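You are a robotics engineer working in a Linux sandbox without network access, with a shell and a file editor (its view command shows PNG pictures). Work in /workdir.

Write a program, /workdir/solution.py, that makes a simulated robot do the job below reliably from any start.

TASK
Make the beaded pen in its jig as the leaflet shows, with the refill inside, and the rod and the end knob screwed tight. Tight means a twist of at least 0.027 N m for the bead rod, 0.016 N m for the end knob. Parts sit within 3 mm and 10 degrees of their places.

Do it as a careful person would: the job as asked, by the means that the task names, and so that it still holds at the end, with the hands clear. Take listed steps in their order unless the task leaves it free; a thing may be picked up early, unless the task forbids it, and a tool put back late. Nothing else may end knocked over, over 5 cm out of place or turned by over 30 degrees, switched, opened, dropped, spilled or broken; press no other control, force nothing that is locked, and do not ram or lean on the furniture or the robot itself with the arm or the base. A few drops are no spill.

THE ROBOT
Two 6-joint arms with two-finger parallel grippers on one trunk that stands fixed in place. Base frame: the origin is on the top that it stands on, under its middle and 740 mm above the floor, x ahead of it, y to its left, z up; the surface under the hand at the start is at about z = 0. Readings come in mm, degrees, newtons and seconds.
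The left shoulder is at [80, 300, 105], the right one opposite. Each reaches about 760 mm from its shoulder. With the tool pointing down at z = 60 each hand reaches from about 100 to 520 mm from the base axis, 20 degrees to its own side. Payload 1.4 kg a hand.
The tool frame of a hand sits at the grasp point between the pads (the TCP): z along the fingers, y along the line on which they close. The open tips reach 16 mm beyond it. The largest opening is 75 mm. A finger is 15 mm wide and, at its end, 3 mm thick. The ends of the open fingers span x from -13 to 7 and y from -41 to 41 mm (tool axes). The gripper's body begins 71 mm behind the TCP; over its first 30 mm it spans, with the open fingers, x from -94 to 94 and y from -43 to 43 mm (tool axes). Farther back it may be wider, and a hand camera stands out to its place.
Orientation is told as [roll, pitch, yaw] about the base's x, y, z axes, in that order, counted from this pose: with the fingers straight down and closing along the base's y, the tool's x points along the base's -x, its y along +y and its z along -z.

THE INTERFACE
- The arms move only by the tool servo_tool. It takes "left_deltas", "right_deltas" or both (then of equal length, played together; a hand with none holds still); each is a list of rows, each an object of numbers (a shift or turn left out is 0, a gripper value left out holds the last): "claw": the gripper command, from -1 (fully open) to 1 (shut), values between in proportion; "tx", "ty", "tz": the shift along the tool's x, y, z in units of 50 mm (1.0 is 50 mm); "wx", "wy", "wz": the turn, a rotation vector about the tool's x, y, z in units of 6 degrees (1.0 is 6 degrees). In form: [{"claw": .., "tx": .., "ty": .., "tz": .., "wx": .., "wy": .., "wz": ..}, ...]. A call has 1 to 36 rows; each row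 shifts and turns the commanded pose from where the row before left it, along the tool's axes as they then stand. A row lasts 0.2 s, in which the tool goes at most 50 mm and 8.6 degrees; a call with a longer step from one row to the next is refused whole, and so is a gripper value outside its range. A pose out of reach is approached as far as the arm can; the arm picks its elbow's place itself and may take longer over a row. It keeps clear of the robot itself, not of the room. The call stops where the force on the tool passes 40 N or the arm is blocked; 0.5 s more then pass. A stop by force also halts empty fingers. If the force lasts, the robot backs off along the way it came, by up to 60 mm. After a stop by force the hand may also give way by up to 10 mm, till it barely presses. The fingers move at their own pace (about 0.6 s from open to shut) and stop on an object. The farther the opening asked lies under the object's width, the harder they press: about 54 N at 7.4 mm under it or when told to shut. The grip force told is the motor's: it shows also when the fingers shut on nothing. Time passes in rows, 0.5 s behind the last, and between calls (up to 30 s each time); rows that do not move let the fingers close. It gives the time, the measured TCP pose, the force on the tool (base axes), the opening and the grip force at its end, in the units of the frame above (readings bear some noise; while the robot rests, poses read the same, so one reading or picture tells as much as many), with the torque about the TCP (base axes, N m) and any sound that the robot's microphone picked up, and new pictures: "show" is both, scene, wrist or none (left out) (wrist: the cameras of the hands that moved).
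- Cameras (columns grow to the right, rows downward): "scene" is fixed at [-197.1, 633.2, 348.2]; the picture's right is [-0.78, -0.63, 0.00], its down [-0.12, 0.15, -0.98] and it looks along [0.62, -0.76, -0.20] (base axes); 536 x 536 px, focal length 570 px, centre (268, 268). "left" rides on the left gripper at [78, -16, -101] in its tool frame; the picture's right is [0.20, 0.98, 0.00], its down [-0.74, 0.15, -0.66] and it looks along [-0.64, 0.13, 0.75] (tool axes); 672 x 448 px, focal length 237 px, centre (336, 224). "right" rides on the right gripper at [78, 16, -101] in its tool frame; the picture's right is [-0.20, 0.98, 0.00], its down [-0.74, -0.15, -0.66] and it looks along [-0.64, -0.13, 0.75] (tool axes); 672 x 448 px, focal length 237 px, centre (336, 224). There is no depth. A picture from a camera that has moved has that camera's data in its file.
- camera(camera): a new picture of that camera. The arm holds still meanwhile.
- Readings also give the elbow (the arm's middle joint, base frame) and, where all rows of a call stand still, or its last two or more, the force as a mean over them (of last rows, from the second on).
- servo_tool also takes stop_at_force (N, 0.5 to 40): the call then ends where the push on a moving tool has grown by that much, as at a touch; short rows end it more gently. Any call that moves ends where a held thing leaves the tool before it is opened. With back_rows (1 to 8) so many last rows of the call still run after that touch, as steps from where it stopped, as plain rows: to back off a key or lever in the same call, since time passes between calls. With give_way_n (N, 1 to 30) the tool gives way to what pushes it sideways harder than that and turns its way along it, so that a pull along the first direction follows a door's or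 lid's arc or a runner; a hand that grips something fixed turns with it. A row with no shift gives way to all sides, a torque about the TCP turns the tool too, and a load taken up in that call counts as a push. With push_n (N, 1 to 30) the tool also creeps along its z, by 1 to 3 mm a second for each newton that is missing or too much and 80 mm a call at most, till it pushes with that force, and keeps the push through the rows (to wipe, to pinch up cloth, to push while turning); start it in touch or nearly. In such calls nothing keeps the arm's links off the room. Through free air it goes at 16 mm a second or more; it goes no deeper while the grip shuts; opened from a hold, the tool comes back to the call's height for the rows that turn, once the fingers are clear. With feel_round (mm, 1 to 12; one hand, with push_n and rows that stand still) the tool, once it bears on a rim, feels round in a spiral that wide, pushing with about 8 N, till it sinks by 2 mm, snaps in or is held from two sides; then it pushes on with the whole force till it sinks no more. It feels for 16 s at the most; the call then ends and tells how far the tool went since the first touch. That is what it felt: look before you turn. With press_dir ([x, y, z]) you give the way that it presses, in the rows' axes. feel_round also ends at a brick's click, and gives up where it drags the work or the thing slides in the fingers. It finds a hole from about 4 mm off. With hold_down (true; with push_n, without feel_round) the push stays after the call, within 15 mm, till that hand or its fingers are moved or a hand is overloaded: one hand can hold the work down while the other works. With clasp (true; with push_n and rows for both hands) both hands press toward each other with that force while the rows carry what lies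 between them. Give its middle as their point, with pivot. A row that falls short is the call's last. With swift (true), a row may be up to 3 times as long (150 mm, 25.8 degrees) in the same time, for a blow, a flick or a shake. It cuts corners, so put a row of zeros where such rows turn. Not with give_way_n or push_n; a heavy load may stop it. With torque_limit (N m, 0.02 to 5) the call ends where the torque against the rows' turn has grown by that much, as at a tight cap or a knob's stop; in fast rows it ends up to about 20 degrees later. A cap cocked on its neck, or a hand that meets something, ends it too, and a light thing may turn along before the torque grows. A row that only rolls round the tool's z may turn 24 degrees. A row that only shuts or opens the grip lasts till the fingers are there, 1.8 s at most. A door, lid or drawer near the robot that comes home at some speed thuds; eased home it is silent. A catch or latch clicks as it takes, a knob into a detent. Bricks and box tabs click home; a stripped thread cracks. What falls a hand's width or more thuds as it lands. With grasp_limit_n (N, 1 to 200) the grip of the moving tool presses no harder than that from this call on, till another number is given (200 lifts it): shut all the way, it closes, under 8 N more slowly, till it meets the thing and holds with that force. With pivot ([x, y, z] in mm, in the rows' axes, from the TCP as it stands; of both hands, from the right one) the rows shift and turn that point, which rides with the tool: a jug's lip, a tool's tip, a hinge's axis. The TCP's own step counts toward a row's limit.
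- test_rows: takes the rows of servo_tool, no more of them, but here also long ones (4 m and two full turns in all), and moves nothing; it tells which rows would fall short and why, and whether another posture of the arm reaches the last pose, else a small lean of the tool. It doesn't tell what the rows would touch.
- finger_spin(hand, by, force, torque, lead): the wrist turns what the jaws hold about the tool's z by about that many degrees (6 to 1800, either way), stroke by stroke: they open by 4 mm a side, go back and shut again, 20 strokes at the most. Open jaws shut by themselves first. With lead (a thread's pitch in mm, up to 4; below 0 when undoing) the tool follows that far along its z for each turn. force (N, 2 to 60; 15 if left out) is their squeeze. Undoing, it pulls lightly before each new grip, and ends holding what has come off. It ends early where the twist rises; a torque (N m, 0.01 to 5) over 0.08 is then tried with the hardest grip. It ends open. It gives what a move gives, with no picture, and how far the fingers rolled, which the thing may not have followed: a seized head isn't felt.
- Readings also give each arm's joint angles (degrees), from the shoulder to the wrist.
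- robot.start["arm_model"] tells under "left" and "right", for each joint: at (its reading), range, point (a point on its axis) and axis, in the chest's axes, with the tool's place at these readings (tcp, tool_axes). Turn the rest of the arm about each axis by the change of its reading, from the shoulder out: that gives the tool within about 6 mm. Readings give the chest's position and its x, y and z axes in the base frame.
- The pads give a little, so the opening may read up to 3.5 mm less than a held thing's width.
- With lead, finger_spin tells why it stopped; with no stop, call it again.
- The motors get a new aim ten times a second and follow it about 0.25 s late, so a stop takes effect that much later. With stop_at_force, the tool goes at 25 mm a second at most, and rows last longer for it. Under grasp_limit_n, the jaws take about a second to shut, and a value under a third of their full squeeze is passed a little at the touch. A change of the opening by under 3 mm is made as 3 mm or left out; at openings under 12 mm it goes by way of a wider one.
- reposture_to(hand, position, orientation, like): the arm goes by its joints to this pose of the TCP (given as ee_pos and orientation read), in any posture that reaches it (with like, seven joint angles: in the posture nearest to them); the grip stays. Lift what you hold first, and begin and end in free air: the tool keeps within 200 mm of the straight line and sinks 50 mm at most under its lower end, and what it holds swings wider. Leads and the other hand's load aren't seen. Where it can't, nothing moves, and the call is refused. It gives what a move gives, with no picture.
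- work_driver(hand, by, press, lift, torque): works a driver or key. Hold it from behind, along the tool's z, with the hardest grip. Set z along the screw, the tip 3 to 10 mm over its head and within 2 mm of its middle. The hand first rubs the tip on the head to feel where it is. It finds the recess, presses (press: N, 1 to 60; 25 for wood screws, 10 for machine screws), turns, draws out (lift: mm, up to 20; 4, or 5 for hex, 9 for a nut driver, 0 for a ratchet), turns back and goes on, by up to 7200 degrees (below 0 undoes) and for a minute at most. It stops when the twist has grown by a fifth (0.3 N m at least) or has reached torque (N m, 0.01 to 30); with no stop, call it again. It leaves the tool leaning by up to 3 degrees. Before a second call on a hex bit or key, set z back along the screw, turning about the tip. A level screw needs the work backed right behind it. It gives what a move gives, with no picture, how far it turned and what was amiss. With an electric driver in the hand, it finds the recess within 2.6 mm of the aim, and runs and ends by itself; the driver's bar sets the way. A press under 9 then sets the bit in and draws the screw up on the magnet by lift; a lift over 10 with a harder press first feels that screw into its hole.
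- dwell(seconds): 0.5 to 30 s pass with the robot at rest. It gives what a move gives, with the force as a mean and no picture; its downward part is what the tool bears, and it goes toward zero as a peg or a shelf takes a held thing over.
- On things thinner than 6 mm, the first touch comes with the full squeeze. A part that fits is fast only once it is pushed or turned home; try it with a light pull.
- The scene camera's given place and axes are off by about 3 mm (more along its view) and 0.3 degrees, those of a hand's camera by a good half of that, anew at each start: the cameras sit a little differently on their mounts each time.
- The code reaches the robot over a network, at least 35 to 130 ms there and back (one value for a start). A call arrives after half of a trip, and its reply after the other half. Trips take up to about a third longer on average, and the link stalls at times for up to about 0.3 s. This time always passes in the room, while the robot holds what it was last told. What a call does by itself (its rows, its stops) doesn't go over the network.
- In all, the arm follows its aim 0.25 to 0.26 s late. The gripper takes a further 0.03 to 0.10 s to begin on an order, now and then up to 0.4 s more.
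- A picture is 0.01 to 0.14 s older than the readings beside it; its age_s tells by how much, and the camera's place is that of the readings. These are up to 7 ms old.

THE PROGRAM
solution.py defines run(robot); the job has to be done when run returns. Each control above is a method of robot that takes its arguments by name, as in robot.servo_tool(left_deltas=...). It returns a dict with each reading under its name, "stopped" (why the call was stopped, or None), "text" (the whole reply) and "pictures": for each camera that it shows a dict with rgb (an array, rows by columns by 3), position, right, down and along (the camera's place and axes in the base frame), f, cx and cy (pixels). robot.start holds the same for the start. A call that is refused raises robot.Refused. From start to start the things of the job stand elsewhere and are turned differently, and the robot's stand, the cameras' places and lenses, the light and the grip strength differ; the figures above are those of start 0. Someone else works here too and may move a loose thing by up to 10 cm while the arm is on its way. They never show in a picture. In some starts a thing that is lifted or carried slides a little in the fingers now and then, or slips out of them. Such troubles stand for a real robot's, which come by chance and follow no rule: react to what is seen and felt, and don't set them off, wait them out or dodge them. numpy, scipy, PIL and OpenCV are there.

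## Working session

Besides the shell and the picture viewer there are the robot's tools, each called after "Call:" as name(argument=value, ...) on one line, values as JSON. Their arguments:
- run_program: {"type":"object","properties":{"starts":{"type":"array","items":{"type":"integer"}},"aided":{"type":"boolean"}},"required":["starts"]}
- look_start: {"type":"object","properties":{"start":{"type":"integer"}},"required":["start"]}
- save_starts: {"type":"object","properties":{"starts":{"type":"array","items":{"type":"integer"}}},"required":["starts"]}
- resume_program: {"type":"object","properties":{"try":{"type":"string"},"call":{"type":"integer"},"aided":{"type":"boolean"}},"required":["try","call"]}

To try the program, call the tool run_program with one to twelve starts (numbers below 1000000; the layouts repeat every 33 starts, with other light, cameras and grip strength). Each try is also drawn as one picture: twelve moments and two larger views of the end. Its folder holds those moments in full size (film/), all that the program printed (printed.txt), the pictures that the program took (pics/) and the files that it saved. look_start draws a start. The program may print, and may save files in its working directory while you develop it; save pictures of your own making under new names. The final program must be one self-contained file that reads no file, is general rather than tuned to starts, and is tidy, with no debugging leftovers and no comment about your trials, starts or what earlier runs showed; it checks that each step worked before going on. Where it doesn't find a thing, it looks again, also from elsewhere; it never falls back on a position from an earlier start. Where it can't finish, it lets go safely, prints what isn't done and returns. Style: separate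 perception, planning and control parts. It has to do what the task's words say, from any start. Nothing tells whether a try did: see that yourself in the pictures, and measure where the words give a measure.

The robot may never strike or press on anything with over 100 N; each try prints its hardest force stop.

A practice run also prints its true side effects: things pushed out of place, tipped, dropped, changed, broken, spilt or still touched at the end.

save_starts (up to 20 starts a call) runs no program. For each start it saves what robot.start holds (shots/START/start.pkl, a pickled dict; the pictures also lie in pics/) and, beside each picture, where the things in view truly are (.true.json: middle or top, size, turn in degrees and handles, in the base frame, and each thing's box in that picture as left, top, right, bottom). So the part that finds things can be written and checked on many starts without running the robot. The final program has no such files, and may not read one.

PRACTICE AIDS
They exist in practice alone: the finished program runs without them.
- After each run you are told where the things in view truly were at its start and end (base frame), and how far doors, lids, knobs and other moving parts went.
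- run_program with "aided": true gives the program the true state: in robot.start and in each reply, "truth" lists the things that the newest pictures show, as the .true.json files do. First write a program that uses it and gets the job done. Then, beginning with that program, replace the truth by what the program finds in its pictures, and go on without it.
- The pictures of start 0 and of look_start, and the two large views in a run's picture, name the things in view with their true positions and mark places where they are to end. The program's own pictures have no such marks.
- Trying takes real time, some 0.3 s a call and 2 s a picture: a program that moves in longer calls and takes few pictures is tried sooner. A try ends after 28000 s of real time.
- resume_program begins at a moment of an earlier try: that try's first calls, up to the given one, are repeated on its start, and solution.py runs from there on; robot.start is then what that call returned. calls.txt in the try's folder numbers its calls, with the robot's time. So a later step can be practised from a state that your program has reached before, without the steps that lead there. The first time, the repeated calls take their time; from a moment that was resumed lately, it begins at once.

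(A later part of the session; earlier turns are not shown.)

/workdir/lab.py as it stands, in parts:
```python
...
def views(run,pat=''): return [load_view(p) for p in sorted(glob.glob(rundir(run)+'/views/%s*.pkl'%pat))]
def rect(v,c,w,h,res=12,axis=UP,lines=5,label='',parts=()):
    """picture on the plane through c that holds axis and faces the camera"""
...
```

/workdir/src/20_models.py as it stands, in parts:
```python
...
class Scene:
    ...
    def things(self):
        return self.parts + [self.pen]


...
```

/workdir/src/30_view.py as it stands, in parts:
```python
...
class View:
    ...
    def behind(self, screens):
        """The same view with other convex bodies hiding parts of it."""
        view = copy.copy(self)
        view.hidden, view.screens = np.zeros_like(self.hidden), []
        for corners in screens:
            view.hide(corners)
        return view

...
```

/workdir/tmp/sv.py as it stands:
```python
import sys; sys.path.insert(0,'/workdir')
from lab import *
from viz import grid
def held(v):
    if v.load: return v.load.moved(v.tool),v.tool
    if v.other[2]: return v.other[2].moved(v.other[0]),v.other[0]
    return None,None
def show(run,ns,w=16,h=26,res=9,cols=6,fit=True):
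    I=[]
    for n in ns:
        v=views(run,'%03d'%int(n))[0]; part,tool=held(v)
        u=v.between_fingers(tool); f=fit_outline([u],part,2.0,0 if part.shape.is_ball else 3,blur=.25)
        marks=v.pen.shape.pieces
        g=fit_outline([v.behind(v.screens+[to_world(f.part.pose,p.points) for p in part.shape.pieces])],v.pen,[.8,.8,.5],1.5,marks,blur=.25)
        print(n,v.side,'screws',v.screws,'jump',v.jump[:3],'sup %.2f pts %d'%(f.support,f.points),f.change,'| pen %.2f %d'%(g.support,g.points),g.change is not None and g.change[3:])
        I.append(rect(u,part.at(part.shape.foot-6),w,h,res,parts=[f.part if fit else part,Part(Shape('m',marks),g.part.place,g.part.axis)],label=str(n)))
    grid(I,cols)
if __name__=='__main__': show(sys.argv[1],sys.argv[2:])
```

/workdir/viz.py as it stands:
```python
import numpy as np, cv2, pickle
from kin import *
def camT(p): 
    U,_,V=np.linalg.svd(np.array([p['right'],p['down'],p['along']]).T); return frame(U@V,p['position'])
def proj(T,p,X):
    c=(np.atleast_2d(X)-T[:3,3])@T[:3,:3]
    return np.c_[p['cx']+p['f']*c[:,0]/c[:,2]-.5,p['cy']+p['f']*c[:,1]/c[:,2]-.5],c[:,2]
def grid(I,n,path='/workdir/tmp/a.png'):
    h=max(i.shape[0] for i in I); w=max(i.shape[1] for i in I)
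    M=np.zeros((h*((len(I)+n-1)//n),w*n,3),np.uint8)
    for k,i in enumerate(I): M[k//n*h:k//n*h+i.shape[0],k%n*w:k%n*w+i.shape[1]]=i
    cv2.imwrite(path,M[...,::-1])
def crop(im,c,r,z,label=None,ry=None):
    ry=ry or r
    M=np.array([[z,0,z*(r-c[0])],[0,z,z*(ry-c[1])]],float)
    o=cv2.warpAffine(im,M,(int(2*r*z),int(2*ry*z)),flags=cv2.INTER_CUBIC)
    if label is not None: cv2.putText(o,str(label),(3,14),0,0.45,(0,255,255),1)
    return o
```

```bash
cd /workdir && cut -c1-150 runs/027_start1/printed.txt | grep -v settle | head -75; python3 - <<'E'
import sys; sys.path.insert(0,'/workdir/tmp')
from sv import *
I=[]
for n in (457,458,460,461,466,467,470):
    v=views('027','%03d'%n)[0]
    I.append(rect(v.behind([]),[0,0,168],16,26,8,label=str(n)))
    print(n,[(t['name'],t['centre'],t['tilt'],t['foot_top_z']) for t in things(v.truth) if 'knob' in t['name'] or 'purple' in t['name']])
grid(I,7)
E
```

```text
survey [] extra []
state 34
[34] PICK refill [  0. 155.   8.] left 9.0 lean 25 open 15
   grip 2.0 14N [25.16 -0.18 60.91]
   [49] sight inhand [-1.61 -0.21  0.78] 1.8deg foot [ 1.45 -1.62 91.74] off [ 1.12 -1.82] pen tilt 0.3 
   [54] sight inhand [-0.07 -0.11 -0.43] 0.2deg foot [-0.1  -0.16 81.2 ] off [-0.38 -0.28] pen tilt 0.3 
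   [57] sight inhand [-0.05  0.02 -0.54] 0.2deg foot [-1.23  1.32 74.39] off [-0.85  0.32] pen tilt 1.3 
   [62] height -0.27
[62] PICK bead r [  0. 200.   8.] left 9.5 lean 25 open 15
   grip 2.2 11N [19.18 -0.79 50.53]
   [79] sight inhand [-0.07  0.55 -0.44] 1.3deg foot [ 3.02  0.81 98.33] off [3.16 0.94] pen tilt 0.2 
   [84] sight inhand [0.09 0.04 0.13] 0.3deg foot [-0.19 -0.13 88.11] off [-0.06  0.1 ] pen tilt 0.2 
   [87] sight inhand [-0.02 -0.03  0.17] 0.1deg foot [-0.5   1.39 79.04] off [-0.39  1.59] pen tilt 0.2 NOPEN
   [92] height 2.26
[92] SCREW
   [152] height -0.24
[152] PICK teal b [-125.7 -281.1    7.1] right 8.9 lean 25 open 28
   [164] right off aim [ 0.52 -0.88 -0.7   0.31 -1.84 -0.08] rows 5 F [-1.4, 0.6, 4.2]
   [165] right off aim [ 0.02 -0.18 -0.96  0.52 -1.78  0.14] rows 8 F [0.6, 0.5, 7.7]
   grip 14.3 11N [ 5.71 -0.76 10.71]
   [172] sight inhand [ 1.01  0.31 -1.78] 0.0deg foot [ -2.81  -3.27 187.82] off [-2.66 -2.7 ] pen tilt 0.2 
   [178] sight inhand [ 0.1   0.05 -0.1 ] 0.0deg foot [ -0.58  -1.22 175.89] off [-0.28 -0.76] pen tilt 0.2 
   [181] sight inhand [-0.03 -0.05  0.14] 0.0deg foot [  0.22   0.32 167.3 ] off [0.37 0.5 ] pen tilt 0.1 
   [186] height -0.49
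[186] PICK spacer [   9.1 -245.8   10.8] right 8.2 lean 25 open 24
   grip 10.5 12N [ 6.29 -0.74 14.05]
   [206] sight inhand [-0.39  1.    0.37] 1.9deg foot [  0.32  -1.59 182.8 ] off [-0.66 -3.26] pen tilt 0.7 
   [215] sight inhand [ 0.06 -0.03 -0.01] 0.9deg foot [ -0.28   0.81 178.27] off [-1.23 -1.02] pen tilt 0.8 
   [220] sight inhand [ 0.04  0.15 -0.18] 0.9deg foot [  0.81   1.77 177.28] off [-0.03 -0.07] pen tilt 0.8 
   [223] sight inhand [-0.   -0.02  0.1 ] 0.6deg foot [  1.4    2.66 167.35] off [0.36 1.02] pen tilt 0.8 
   [228] height 0.04
[228] PICK pink b [ 139.2 -130.    10.2] right 8.6 lean 25 open 33
   grip 19.6 10N [0.91 0.39 9.46]
   [245] sight inhand [-1.92 -0.66  2.3 ] 0.0deg foot [  2.5    0.72 184.59] off [0.9  0.18] pen tilt 0.6 
   [249] sight inhand [ 0.11  0.01 -0.14] 0.0deg foot [  0.74  -0.66 176.57] off [-0.75 -0.87] pen tilt 0.6 
   [252] sight inhand [-0.04  0.1   0.16] 0.0deg foot [  3.19   1.32 167.23] off [0.18 0.21] pen tilt 1.3 
   [257] height -0.08
[257] PICK spacer [  -3.5 -177.9   11.1] right 7.6 lean 40 open 24
   [268] right off aim [-0.01 -0.39 -0.65 -1.12 -1.63 -0.  ] rows 3 F [-0.7, 0.9, 5.3]
   [269] right off aim [-0.03 -0.59 -0.57 -1.64 -2.31  0.37] rows 3 F [2.4, 0.0, 5.5]
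   [270] right off aim [-0.2  -0.74 -0.57 -1.85 -2.84 -0.25] rows 3 F [0.5, 2.0, 2.8]
   [271] right off aim [-0.2  -0.52 -0.68 -0.77 -2.73 -0.05] rows 2 F [-0.1, 0.5, 5.5]
   grip 10.9 10N [ 6.21  0.28 13.85]
   [277] sight inhand [-1.14 -0.04  2.36] 2.4deg foot [  1.99   0.74 184.84] off [-1.05 -1.02] pen tilt 1.3 
   [284] sight inhand [-0.09  0.1   0.24] 1.5deg foot [  2.37   1.12 176.47] off [-0.56 -0.94] pen tilt 1.4 
   [287] sight inhand [0.   0.4  0.08] 1.1deg foot [  2.55   2.23 167.92] off [-0.09  0.58] pen tilt 1.3 
   [292] height 0.03
[292] PICK yellow [-126.9  -34.9    7.8] right 9.8 lean 25 open 28
   grip 15.1 7N [ 0.67  0.38 10.56]
   [309] sight inhand [-1.46 -0.43  1.99] 0.0deg foot [ -2.17   2.88 184.57] off [-5.24  2.86] pen tilt 1.1 
   [312] sight inhand [ 0.01 -0.06 -0.09] 0.0deg foot [  2.24  -0.42 176.25] off [-0.76 -0.65] pen tilt 1.1 
   [315] sight inhand [0.05 0.05 0.06] 0.0deg foot [  3.45  -0.21 168.83] off [ 0.23 -0.12] pen tilt 1.3 
   [320] height -0.32
[320] EXAMINE
   [327] note ['spacer [ -35.4 -206.2   10.8]']
[327] RELAY
[327] PICK spacer [ -35.4 -206.2   10.8] right 7.1 lean 5 open 24
   [339] right off aim [ 0.33 -0.71 -0.21  1.62  0.06  0.88] rows 3 F [0.2, 0.1, 5.0]
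   [340] right off aim [ 0.06 -0.42 -0.52  1.83 -0.15  0.29] rows 2 F [-1.1, 0.8, 3.6]
   grip 11.6 7N [ 0.79 -0.24 14.44]
[342] PUT_DOWN
[347] PICK spacer [-120.    20.     2.5] right 9.4 lean 25 open 24
   grip 11.1 18N [ 4.1   0.39 14.5 ]
   [359] left off aim [-0.13  1.03 -1.65  0.73  0.2   0.14] rows 11 F [-2.2, 1.2, -2.7]
   [361] sight inhand [-0.34 -0.15  0.83] 3.2deg foot [ -0.13   2.58 187.77] off [-3.13  5.08] pen tilt 1.4 
   [367] sight inhand [-0.1  -0.19  0.1 ] 1.1deg foot [  2.77  -2.7  177.01] off [-0.07 -0.65] pen tilt 1.3 
   [370] sight inhand [ 0.19 -0.01 -0.23] 0.8deg foot [  2.48  -2.39 167.64] off [-0.05 -0.44] pen tilt 1.3 
   [375] height -0.26
[375] PICK purple [-19.9  72.9   7.5] left 8.7 lean 30 open 28
Trying again, as the purple bead is not where it was.
[378] RECOVER
[378] SEARCH
   [387] note ['purple [-97.2 122.2   7.2]']
[387] PICK purple [-97.2 122.2   7.2] left 9.7 lean 25 open 28
   grip 15.0 13N [ 1.72 -0.15 10.82]
457 [('purple bead', [291.0, -53.0, 160.0], 1, [153.0, 168.0]), ('end knob', [291.0, -54.0, 182.0], 2, [175.0, 189.0])]
458 [('purple bead', [291.0, -53.0, 160.0], 1, [153.0, 168.0]), ('end knob', [291.0, -54.0, 182.0], 2, [175.0, 189.0])]
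460 [('purple bead', [291.0, -51.0, 160.0], 1, [153.0, 167.0]), ('end knob', [292.0, -51.0, 178.0], 1, [172.0, 185.0])]
461 [('purple bead', [291.0, -51.0, 160.0], 1, [153.0, 167.0]), ('end knob', [292.0, -51.0, 178.0], 1, [172.0, 185.0])]
466 [('purple bead', [292.0, -50.0, 160.0], 1, [153.0, 168.0]), ('end knob', [293.0, -50.0, 178.0], 1, [172.0, 185.0])]
467 [('purple bead', [292.0, -50.0, 160.0], 1, [153.0, 168.0]), ('end knob', [293.0, -50.0, 178.0], 1, [172.0, 185.0])]
470 [('purple bead', [292.0, -50.0, 160.0], 1, [153.0, 168.0]), ('end knob', [293.0, -50.0, 178.0], 1, [172.0, 185.0])]
```

View /workdir/tmp/a.png

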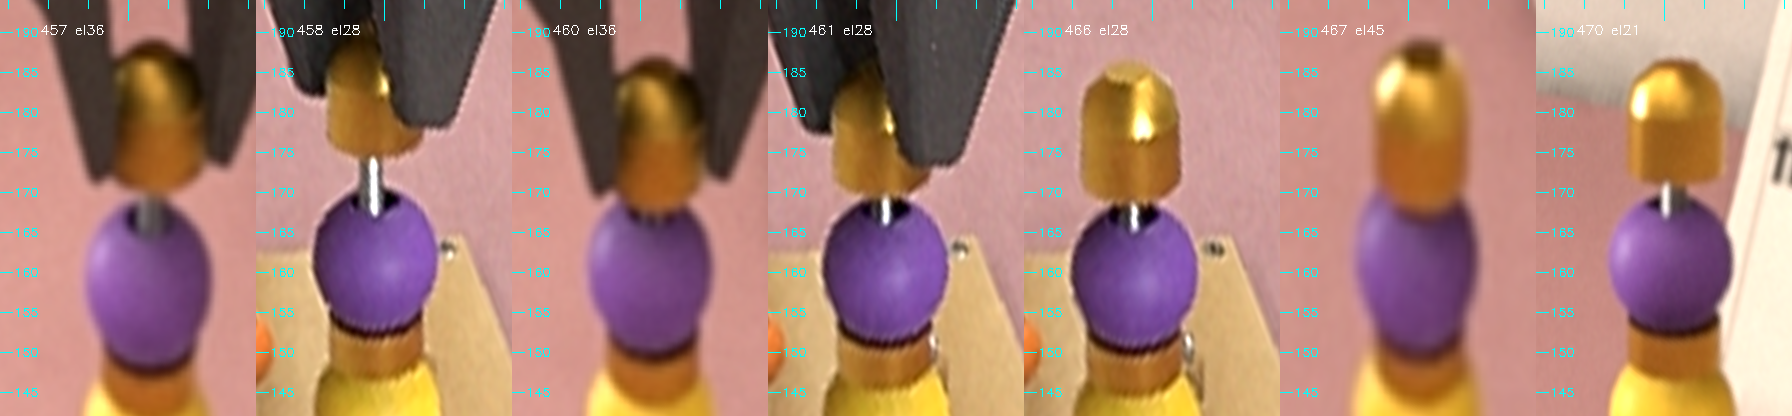

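```bash
cd /workdir && ls && wc -l src/* && cat src/10_base.py src/20_models.py
```

```text
__pycache__
base.py
build.py
dev.py
kin.py
lab.py
off.py
pen.py
pics
reg.py
runs
shots
solution.py
src
start0
tmp
viz.py
vv.py
   149 src/10_base.py
   294 src/20_models.py
   343 src/30_view.py
   285 src/40_parts.py
   153 src/50_planning.py
   284 src/55_grasps.py
   186 src/60_arm.py
   401 src/70_job.py
  2095 total
"""Assembles the beaded pen in its jig: refill, bead rod, seven beads and the end knob.

Lengths are in mm and angles in degrees. The world frame is that of the work station:
its origin lies on the table under the middle of the jig and its axes run along the boards.

Perception  registers each picture to the boards' screws, which calibrates the arms, and
            measures parts by their outlines.
Planning    chooses grasps, viewpoints and paths that keep clear of everything known.
Control     moves the hands and carries out and checks the steps of the leaflet.
"""
import copy
from dataclasses import dataclass, field, replace
from itertools import chain

import cv2
import numpy as np
from scipy.ndimage import maximum_filter1d
from scipy.spatial import ConvexHull
from scipy.spatial.transform import Rotation

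# ======================================================================================
# Geometry
# ======================================================================================

UP = np.array([0.0, 0.0, 1.0])
FINGERS_DOWN = np.diag([-1.0, 1.0, -1.0])


class Trouble(Exception):
    """A step did not go as it should, and may be tried again."""


class Failure(Exception):
    """The job cannot go on."""


def unit(v):
    v = np.asarray(v, float)
    return v / np.linalg.norm(v, axis=-1, keepdims=True)


def turn(vector):
    """Rotation matrices from rotation vectors."""
    return Rotation.from_rotvec(np.array(vector, float), degrees=True).as_matrix()


def turn_vector(matrix):
    return Rotation.from_matrix(matrix).as_rotvec(degrees=True)


def angle_between(a, b):
    return np.degrees(np.arccos(np.clip(unit(a) @ unit(b), -1, 1)))


def wrap(angle):
    return (angle + 180) % 360 - 180


def heading(azimuth):
    return np.array([np.cos(np.radians(azimuth)), np.sin(np.radians(azimuth)), 0.0])


def azimuth_of(v):
    return np.degrees(np.arctan2(v[..., 1], v[..., 0]))


def frame(rotation=np.eye(3), position=(0, 0, 0)):
    rotation, position = np.asarray(rotation), np.asarray(position)
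    pose = np.zeros(np.broadcast_shapes(rotation.shape[:-2], position.shape[:-1]) + (4, 4))
    pose[..., :3, :3], pose[..., :3, 3], pose[..., 3, 3] = rotation, position, 1
    return pose


def to_world(pose, points):
    return np.asarray(points, float) @ pose[:3, :3].T + pose[:3, 3]


def to_local(pose, points):
    return (np.asarray(points, float) - pose[:3, 3]) @ pose[:3, :3]


def shifted(pose, shift):
    return frame(pose[..., :3, :3], pose[..., :3, 3] + shift)


def nearest_rotation(matrix):
    u, _, v = np.linalg.svd(matrix)
    return u @ v


def axes_along(axis):
    """A rotation whose third column is the given direction."""
    z = unit(axis)
    x = unit(np.cross([0, 1, 0] if abs(z[1]) < 0.9 else [1, 0, 0], z))
    return np.column_stack([x, np.cross(z, x), z])


def swing(start, goal):
    """The smallest rotations that take directions to others."""
    normal = np.cross(start, goal)
    sine = np.linalg.norm(normal, axis=-1, keepdims=True) + 1e-12
    return turn(normal / sine * np.degrees(np.arctan2(sine, (start * goal).sum(-1, keepdims=True))))


def turned_about(pose, point, vectors):
    """Poses that result from turning a pose about a point."""
    rotations = turn(vectors)
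    return frame(rotations, point - rotations @ point) @ pose


def tool_pose(point, azimuth, lean, spot=(0, 0, 0)):
    """The pose that puts a spot of the tool at a point, with the fingers leaning towards an azimuth."""
    rotation = turn([0, 0, azimuth]) @ turn([0, -lean, 0]) @ FINGERS_DOWN
    return frame(rotation, np.asarray(point, float) - rotation @ np.asarray(spot, float))


def pose_error(goal, pose):
    """Shift and turn from pose to goal, in world axes."""
    spin = goal[..., :3, :3] @ np.swapaxes(pose[..., :3, :3], -1, -2)
    return np.concatenate([goal[..., :3, 3] - pose[..., :3, 3], turn_vector(spin)], -1)


def between(start, goal, spot=(0, 0, 0), step=4.0):
    """Poses that carry a spot of the tool along a straight line from start to goal."""
    a, b = to_world(start, spot), to_world(goal, spot)
    spin = pose_error(goal, start)[3:]
    count = int(max(np.linalg.norm(b - a) / step, np.linalg.norm(spin) / (step / 2))) + 1
    share = np.arange(1, count + 1)[:, None] / count
    rotations = turn(share * spin) @ start[:3, :3]
    return frame(rotations, a + share * (b - a) - rotations @ np.asarray(spot, float))


def body_of_revolution(profile, sides=40):
    """Surface points of a part, from pairs of radius and height."""
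    angles = np.linspace(0, 2 * np.pi, sides, endpoint=False)
    return np.array([[r * np.cos(a), r * np.sin(a), z] for r, z in profile for a in angles])


def grid_of(*runs):
    return np.stack(np.meshgrid(*runs, indexing="ij"), -1).reshape(-1, len(runs)).astype(float)


def box_corners(low, high):
    return np.array([[x, y, z] for x in (low[0], high[0]) for y in (low[1], high[1]) for z in (low[2], high[2])], float)


ALL_ROUND = unit([v for v in grid_of(*[[-1, 0, 1]] * 3) if v.any()])


# ======================================================================================
# What the station, the parts and the hands are like
# ======================================================================================

BOARD_TOP = 8.0
BOARDS = [(0, 200, 40, 75), (0, 0, 40, 40), (0, -210, 72, 72)]  # middle and half sizes
SCREWS = np.array([[x + i * (a - 7), y + k * (b - 7), BOARD_TOP + 0.3]
                   for x, y, a, b in BOARDS for i in (-1, 1) for k in (-1, 1)])
PEGS = np.array([[x, y - 210] for x in (-45, 0, 45) for y in (-45, 0, 45)] + [[0, 245]], float)
PEG_RADIUS, PEG_TOP, PIN_TOP = 4.0, 17.0, 25.0
SLEEVE, SLEEVE_TOP = np.array([0.0, 155.0]), 30.0
ROD_STAND = np.array([0.0, 200.0])
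SOCKET_TOP, BARREL_TOP = 44.0, 79.0
FAR = 40.0  # gaps wider than this are not told apart


def column_of_balls(radius, low, high, x=0.0, y=0.0):
    return np.array([[x, y, z, radius] for z in np.linspace(low, high, int((high - low) / max(radius, 3)) + 2)])


def ring_of_balls(reach, z, radius, x=0.0, y=0.0):
    return np.array([np.r_[reach * heading(azimuth) + [x, y, z], radius] for azimuth in range(0, 360, 45)])


def board_rim(offset, height, count):
    run = np.linspace(-1, 1, count)
    return np.array([[x + i * (a + offset), y + k * (b + offset), height] for x, y, a, b in BOARDS
                     for t in run for s in (-1, 1) for i, k in ((t, s), (s, t))])


FIXTURES = np.vstack(
    [balls for x, y in PEGS for balls in (column_of_balls(PEG_RADIUS, 10, PEG_TOP - PEG_RADIUS, x, y),
                                          ring_of_balls(PEG_RADIUS - 1, PEG_TOP - 1, 1, x, y),
                                          column_of_balls(1.3, PEG_TOP + 2, PIN_TOP - 1.3, x, y))]
    + [np.pad(board_rim(-2, BOARD_TOP - 2, 20), ((0, 0), (0, 1)), constant_values=2),
       column_of_balls(9, 10, SLEEVE_TOP - 6, *SLEEVE), column_of_balls(17, 10, SOCKET_TOP - 10),
       column_of_balls(7, SOCKET_TOP, BARREL_TOP - 9)])


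PEG_BODIES = [body_of_revolution(profile, 8) + np.r_[peg, 0] for peg in PEGS
              for profile in ([(PEG_RADIUS, BOARD_TOP), (PEG_RADIUS, PEG_TOP)], [(1, PEG_TOP), (1, PIN_TOP)])]


@dataclass(eq=False)
class Piece:
    """A convex piece about the z axis, from pairs of radius and height.

    Its outline shows as far as it slopes towards the axis by no more than `ends`: 1 for all of it.
    """
    colour: str
    profile: list
    ends: float = 1.0

    def __post_init__(self):
        self.points = body_of_revolution(self.profile, 32)

    def raised(self, rise, ends=1.0):
        return Piece(self.colour, [(r, z + rise) for r, z in self.profile], min(ends, self.ends))


@dataclass(eq=False)
class Shape:
    """A round part: the pieces of its outline, balls that cover it, and where and how it is held."""
    name: str
    pieces: list
    balls: np.ndarray = None
    grip: float = 0.0
    width: float = 3.0
    is_ball: bool = False
    either_way_up: bool = False

    def __post_init__(self):
        self.colour = self.pieces[0].colour
        self.points = np.vstack([piece.points for piece in self.pieces])
        self.foot, self.height = self.points[:, 2].min(), np.ptp(self.points[:, 2])


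@dataclass(eq=False)
class Part:
    """A shape at a place: in the world, or in the tool frame while a hand holds it."""
    shape: Shape
    place: np.ndarray
    axis: np.ndarray = field(default_factory=UP.copy)
    examined: bool = False

    @property
    def pose(self):
        return frame(axes_along(self.axis), self.place)

    def at(self, height):
        return self.place + height * self.axis

    def moved(self, pose):
        return Part(self.shape, to_world(pose, self.place), pose[:3, :3] @ self.axis)

    def balls(self):
        return np.column_stack([to_world(self.pose, self.shape.balls[:, :3]), self.shape.balls[:, 3]])

    def bodies(self):
        return [to_world(self.pose, piece.points) for piece in self.shape.pieces]


@dataclass
class Scene:
    """All that is known to stand about: the pen so far, the loose parts, the leaflet and the robot's base."""
    pen: Part
    parts: list = field(default_factory=list)
    leaflet: object = None
    base: np.ndarray = None

    def things(self):
        return self.parts + [self.pen]


def bead_shape(name, colour, radius, height):
    half_axis = height / 2 / np.sqrt(1 - (MOUTH / radius) ** 2)
    angles = np.linspace(-1, 1, 13) * np.arccos(MOUTH / radius)
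    profile = list(zip(radius * np.cos(angles), half_axis * np.sin(angles)))
    return Shape(name + " bead", [Piece(colour, profile)], np.array([[0, 0, 0, radius]]), 0, 2 * radius, True, True)


def shaft(low, high):
    return Piece(None, [(ROD_RADIUS, low), (ROD_RADIUS, high)], ends=0.15)


MOUTH, ROD_RADIUS, ROD_LENGTH, CAP_HEIGHT, REFILL_LENGTH = 3.1, 1.5, 100.0, 16.5, 62.0
TEAL, PURPLE = bead_shape("teal", "teal", 8.0, 14.0), bead_shape("purple", "purple", 8.0, 14.0)
YELLOW, PINK = bead_shape("yellow", "gold", 8.0, 14.0), bead_shape("pink", "pink", 10.4, 20.0)
OTHER = bead_shape("other", "grey", 8.0, 14.0)
SPACER = Shape("spacer bead", [Piece("gold", [(6.0, -2.5), (6.0, 2.5)])], ring_of_balls(3.6, 0, 2.5),
               width=12, either_way_up=True)
KNOB = Shape("end knob", [Piece("gold", [(6.0, -6.5), (6.0, 2.5), (5.2, 4.9), (3.3, 6.5)])],
             np.vstack([ring_of_balls(3, -3.5, 3), [0, 0, 0.5, 6]]), grip=2.0, width=12)
CAP = Piece("gold", [(7.0, 0.0), (7.0, 15.0), (6.0, CAP_HEIGHT)])
ROD = Shape("bead rod", [CAP, shaft(22, ROD_LENGTH - 2)],
            np.vstack([column_of_balls(7, 7, 10), column_of_balls(1.6, 18, ROD_LENGTH - 1.5)]), grip=45)
PLUG = Piece("blue", [(1.5, 49.5), (1.5, REFILL_LENGTH)])
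PLUG_END = Piece("blue", [(1.5, REFILL_LENGTH - 5.5), (1.5, REFILL_LENGTH)])
REFILL = Shape("refill", [PLUG, Piece(None, [(0.4, 0.0), (1.5, 4.0), (1.5, 49.0)], ends=0.15)],
               column_of_balls(1.6, 1.6, REFILL_LENGTH - 1.5), grip=56)
NECK = Piece("gold", [(3.5, 74.8), (3.5, BARREL_TOP - 0.4), (3.1, BARREL_TOP)])
BARREL_PIVOT = np.array([0.0, 0.0, 26.0])  # the barrel sits loosely in its jig and rocks about this point
REFILL_SEAT, ROD_SEAT = 23.0, 74.0
ROD_TOP = ROD_SEAT + ROD_LENGTH
LEAFLET = np.array([[x, y, z] for y in (-210, 210) for x, z in ((0, 0), (0, 6), (135, 265), (193, 0))], float)


@dataclass
class Thread:
    """How far a part sinks as it is screwed on, the turn that takes at most, and the squeezes to run and tighten it."""
    travel: float
    turn: float
    running: float
    tightening: float


@dataclass
class Step:
    """A step of the leaflet: a part goes on over the top of the pen, and its origin ends at some height."""
    shape: Shape
    top: float
    height: float
    thread: Thread = None

    @property
    def loose_height(self):
        return self.height + (self.thread.travel if self.thread else 0.0)


def leaflet_steps():
    steps = [Step(REFILL, BARREL_TOP, REFILL_SEAT),
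             Step(ROD, REFILL_SEAT + REFILL_LENGTH, ROD_SEAT, Thread(1.5, 1200, 10, 35))]
    level = ROD_SEAT + CAP_HEIGHT
    for bead in (TEAL, SPACER, PINK, SPACER, YELLOW, SPACER, PURPLE):
        steps.append(Step(bead, ROD_TOP, level - bead.foot))
        level += bead.height
    return steps + [Step(KNOB, ROD_TOP, level - KNOB.foot, Thread(1.5, 1200, 4, 4))]


def pen_with(steps):
    """The pen as one part, after some steps."""
    pieces = [NECK] + [PLUG.raised(REFILL_SEAT, 0.15)] * len(steps)
    if len(steps) > 1:
        pieces = [step.shape.pieces[0].raised(step.height, 0.6) for step in steps[1:]]
        level = pieces[-1].points[:, 2].max()
        pieces += [shaft(level + 1, ROD_TOP - 1)] * (steps[-1].shape is not KNOB)
    balls = np.vstack([[0, 0, 75, 4]] + [step.shape.balls + [0, 0, step.height, 0] for step in steps])
    shape = Shape("pen", [piece.raised(-BARREL_PIVOT[2]) for piece in pieces], balls - np.r_[BARREL_PIVOT, 0])
    return Part(shape, BARREL_PIVOT)


FINGER_APEX = np.array([6.4, 1.5, 15.3])
FINGER_PIECES = [  # corners of one finger, with y counted outwards from its pad
    np.array([[7, 0, 16], [7, 3, 16], [-6, 0, 16], [-6, 3, 16],
              [7, 1.3, -12], [7, 7, -12], [-31, 1.3, -12], [-31, 7, -12]], float),
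    np.array([[7, 1.3, -12], [7, 7, -12], [-31, 1.3, -12], [-31, 7, -12], [7, 3, -50], [7, 24, -50],
              [-68, 3, -46], [-68, 24, -46], [7, 3, -66], [7, 24, -66], [-68, 3, -66], [-68, 24, -66]], float),
    box_corners([-100, 3, -80], [-60, 24, -48])]
HAND_PIECES = [
    box_corners([-98, -47, -98], [8, 47, -66]),
    box_corners([-76, -32, -190], [-12, 32, -95]),
    box_corners([-15, -22, -125], [80, 22, -103]),
    box_corners([68, -36, -132], [106, 36, -92])]


def hand_pieces(opening):
    """The convex pieces of a hand in its tool frame, fingers first."""
    return [(piece + [0, opening / 2, 0]) * [1, side, 1] for piece in FINGER_PIECES for side in (-1, 1)] + HAND_PIECES


def hand_balls(opening):
    """Balls that cover a hand in its tool frame."""
    half = np.array([[0, opening / 2, 8, 11], [-10, opening / 2 + 3, -10, 20], [-28, opening / 2 + 10, -40, 38],
                     [-20, 20, -80, 42], [-72, 20, -76, 44]], float)
    middle = [[-44, 0, -130, 42], [-44, 0, -170, 42], [30, 0, -114, 30], [88, 0, -112, 42]]
    return np.vstack([half, half * [1, -1, 1, 1], middle])


ARM_FOOT = np.vstack([column_of_balls(45, 10, 100), [[x, y, 0, 20] for x in (-20, 20) for y in range(-84, 85, 24)]])
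TRUNK = np.array([[0, 0, 30, 65.0]])


def surface_under(points):
    """Height of the table or board at some places."""
    boards = np.array(BOARDS)
    return BOARD_TOP * (np.abs(np.asarray(points)[..., None, :2] - boards[:, :2]) < boards[:, 2:]).all(-1).any(-1)


class Chain:
    """The kinematics of one arm as its motors tell them, in the base frame."""
    JOINTS = [0, 1, 3, 4, 5, 6]

    def __init__(self, reading, side):
        model = reading["arm_model"][side]
        chest = np.round(reading["chest position"])
        self.zero = np.array(model["at"])[self.JOINTS]
        self.low, self.high = np.array(model["range"])[self.JOINTS].T
        self.points = np.array(model["point"])[self.JOINTS] + chest
        self.axes = unit(np.array(model["axis"])[self.JOINTS])
        self.tool = frame(nearest_rotation(np.array(model["tool_axes"]).T), np.array(model["tcp"]) + chest)
        self.skews = np.cross(np.eye(3)[None], self.axes[:, None])

    def forward(self, joints):
        """Tool poses, joint points and joint axes for rows of joint angles."""
        angles = np.radians(np.atleast_2d(joints) - self.zero)[..., None, None]
        rotations = np.eye(3) + np.sin(angles) * self.skews + (1 - np.cos(angles)) * (self.skews @ self.skews)
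        links = frame(rotations, self.points - np.einsum("njab,jb->nja", rotations, self.points))
        for k in range(1, 6):
            links[:, k] = links[:, k - 1] @ links[:, k]
        points = np.einsum("njab,jb->nja", links[..., :3, :3], self.points) + links[..., :3, 3]
        return links[:, 5] @ self.tool, points, np.einsum("njab,jb->nja", links[..., :3, :3], self.axes)

    def pose(self, joints):
        return self.forward(joints)[0][0]

    def jacobian(self, joints):
        poses, points, axes = self.forward(joints)
        shifts = np.radians(np.cross(axes, poses[:, None, :3, 3] - points))
        return poses, np.swapaxes(np.concatenate([shifts, axes], -1), 1, 2)

    def inverse(self, goals, joints):
        """Joint angles for a row of poses, and which of them were reached."""
        joints = np.broadcast_to(joints, (len(goals), 6)).astype(float)
        weight = np.array([1, 1, 1, 4, 4, 4.0])
        for _ in range(30):
            poses, jacobian = self.jacobian(joints)
            error, jacobian = pose_error(goals, poses) * weight, jacobian * weight[:, None]
            if np.abs(error).max() < 1e-3:
                break
            transposed = np.swapaxes(jacobian, 1, 2)
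            step = np.linalg.solve(transposed @ jacobian + 0.01 * np.eye(6), transposed @ error[..., None])[..., 0]
            step *= 30 / np.maximum(30, np.abs(step).max(1, keepdims=True))
            joints = np.clip(joints + step, self.low - 10, self.high + 10)
        return joints, np.abs(error).max(1) < 0.02

    def spare(self, joints):
        """How far the joint nearest to its end is from it."""
        return np.minimum(joints - self.low, self.high - joints).min(-1)

    def read(self, reading, side):
        """Joint angles that agree best with both the joint and the pose readings."""
        joints = np.array(reading[side + "_joint angles"])[self.JOINTS]
        poses, jacobian = self.jacobian(joints)
        weight = np.array([0.4, 0.4, 0.4, 0.7, 0.7, 0.7])
        rows = np.vstack([jacobian[0] * weight[:, None], np.eye(6)])
        error = np.r_[pose_error(read_pose(reading, side), poses[0]) * weight, np.zeros(6)]
        return joints + np.linalg.lstsq(rows, error, rcond=None)[0]


def read_pose(reading, side):
    rotation = Rotation.from_euler("xyz", reading[side + "_orientation"], degrees=True).as_matrix()
    return frame(rotation @ FINGERS_DOWN, reading[side + "_ee_pos"])
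```

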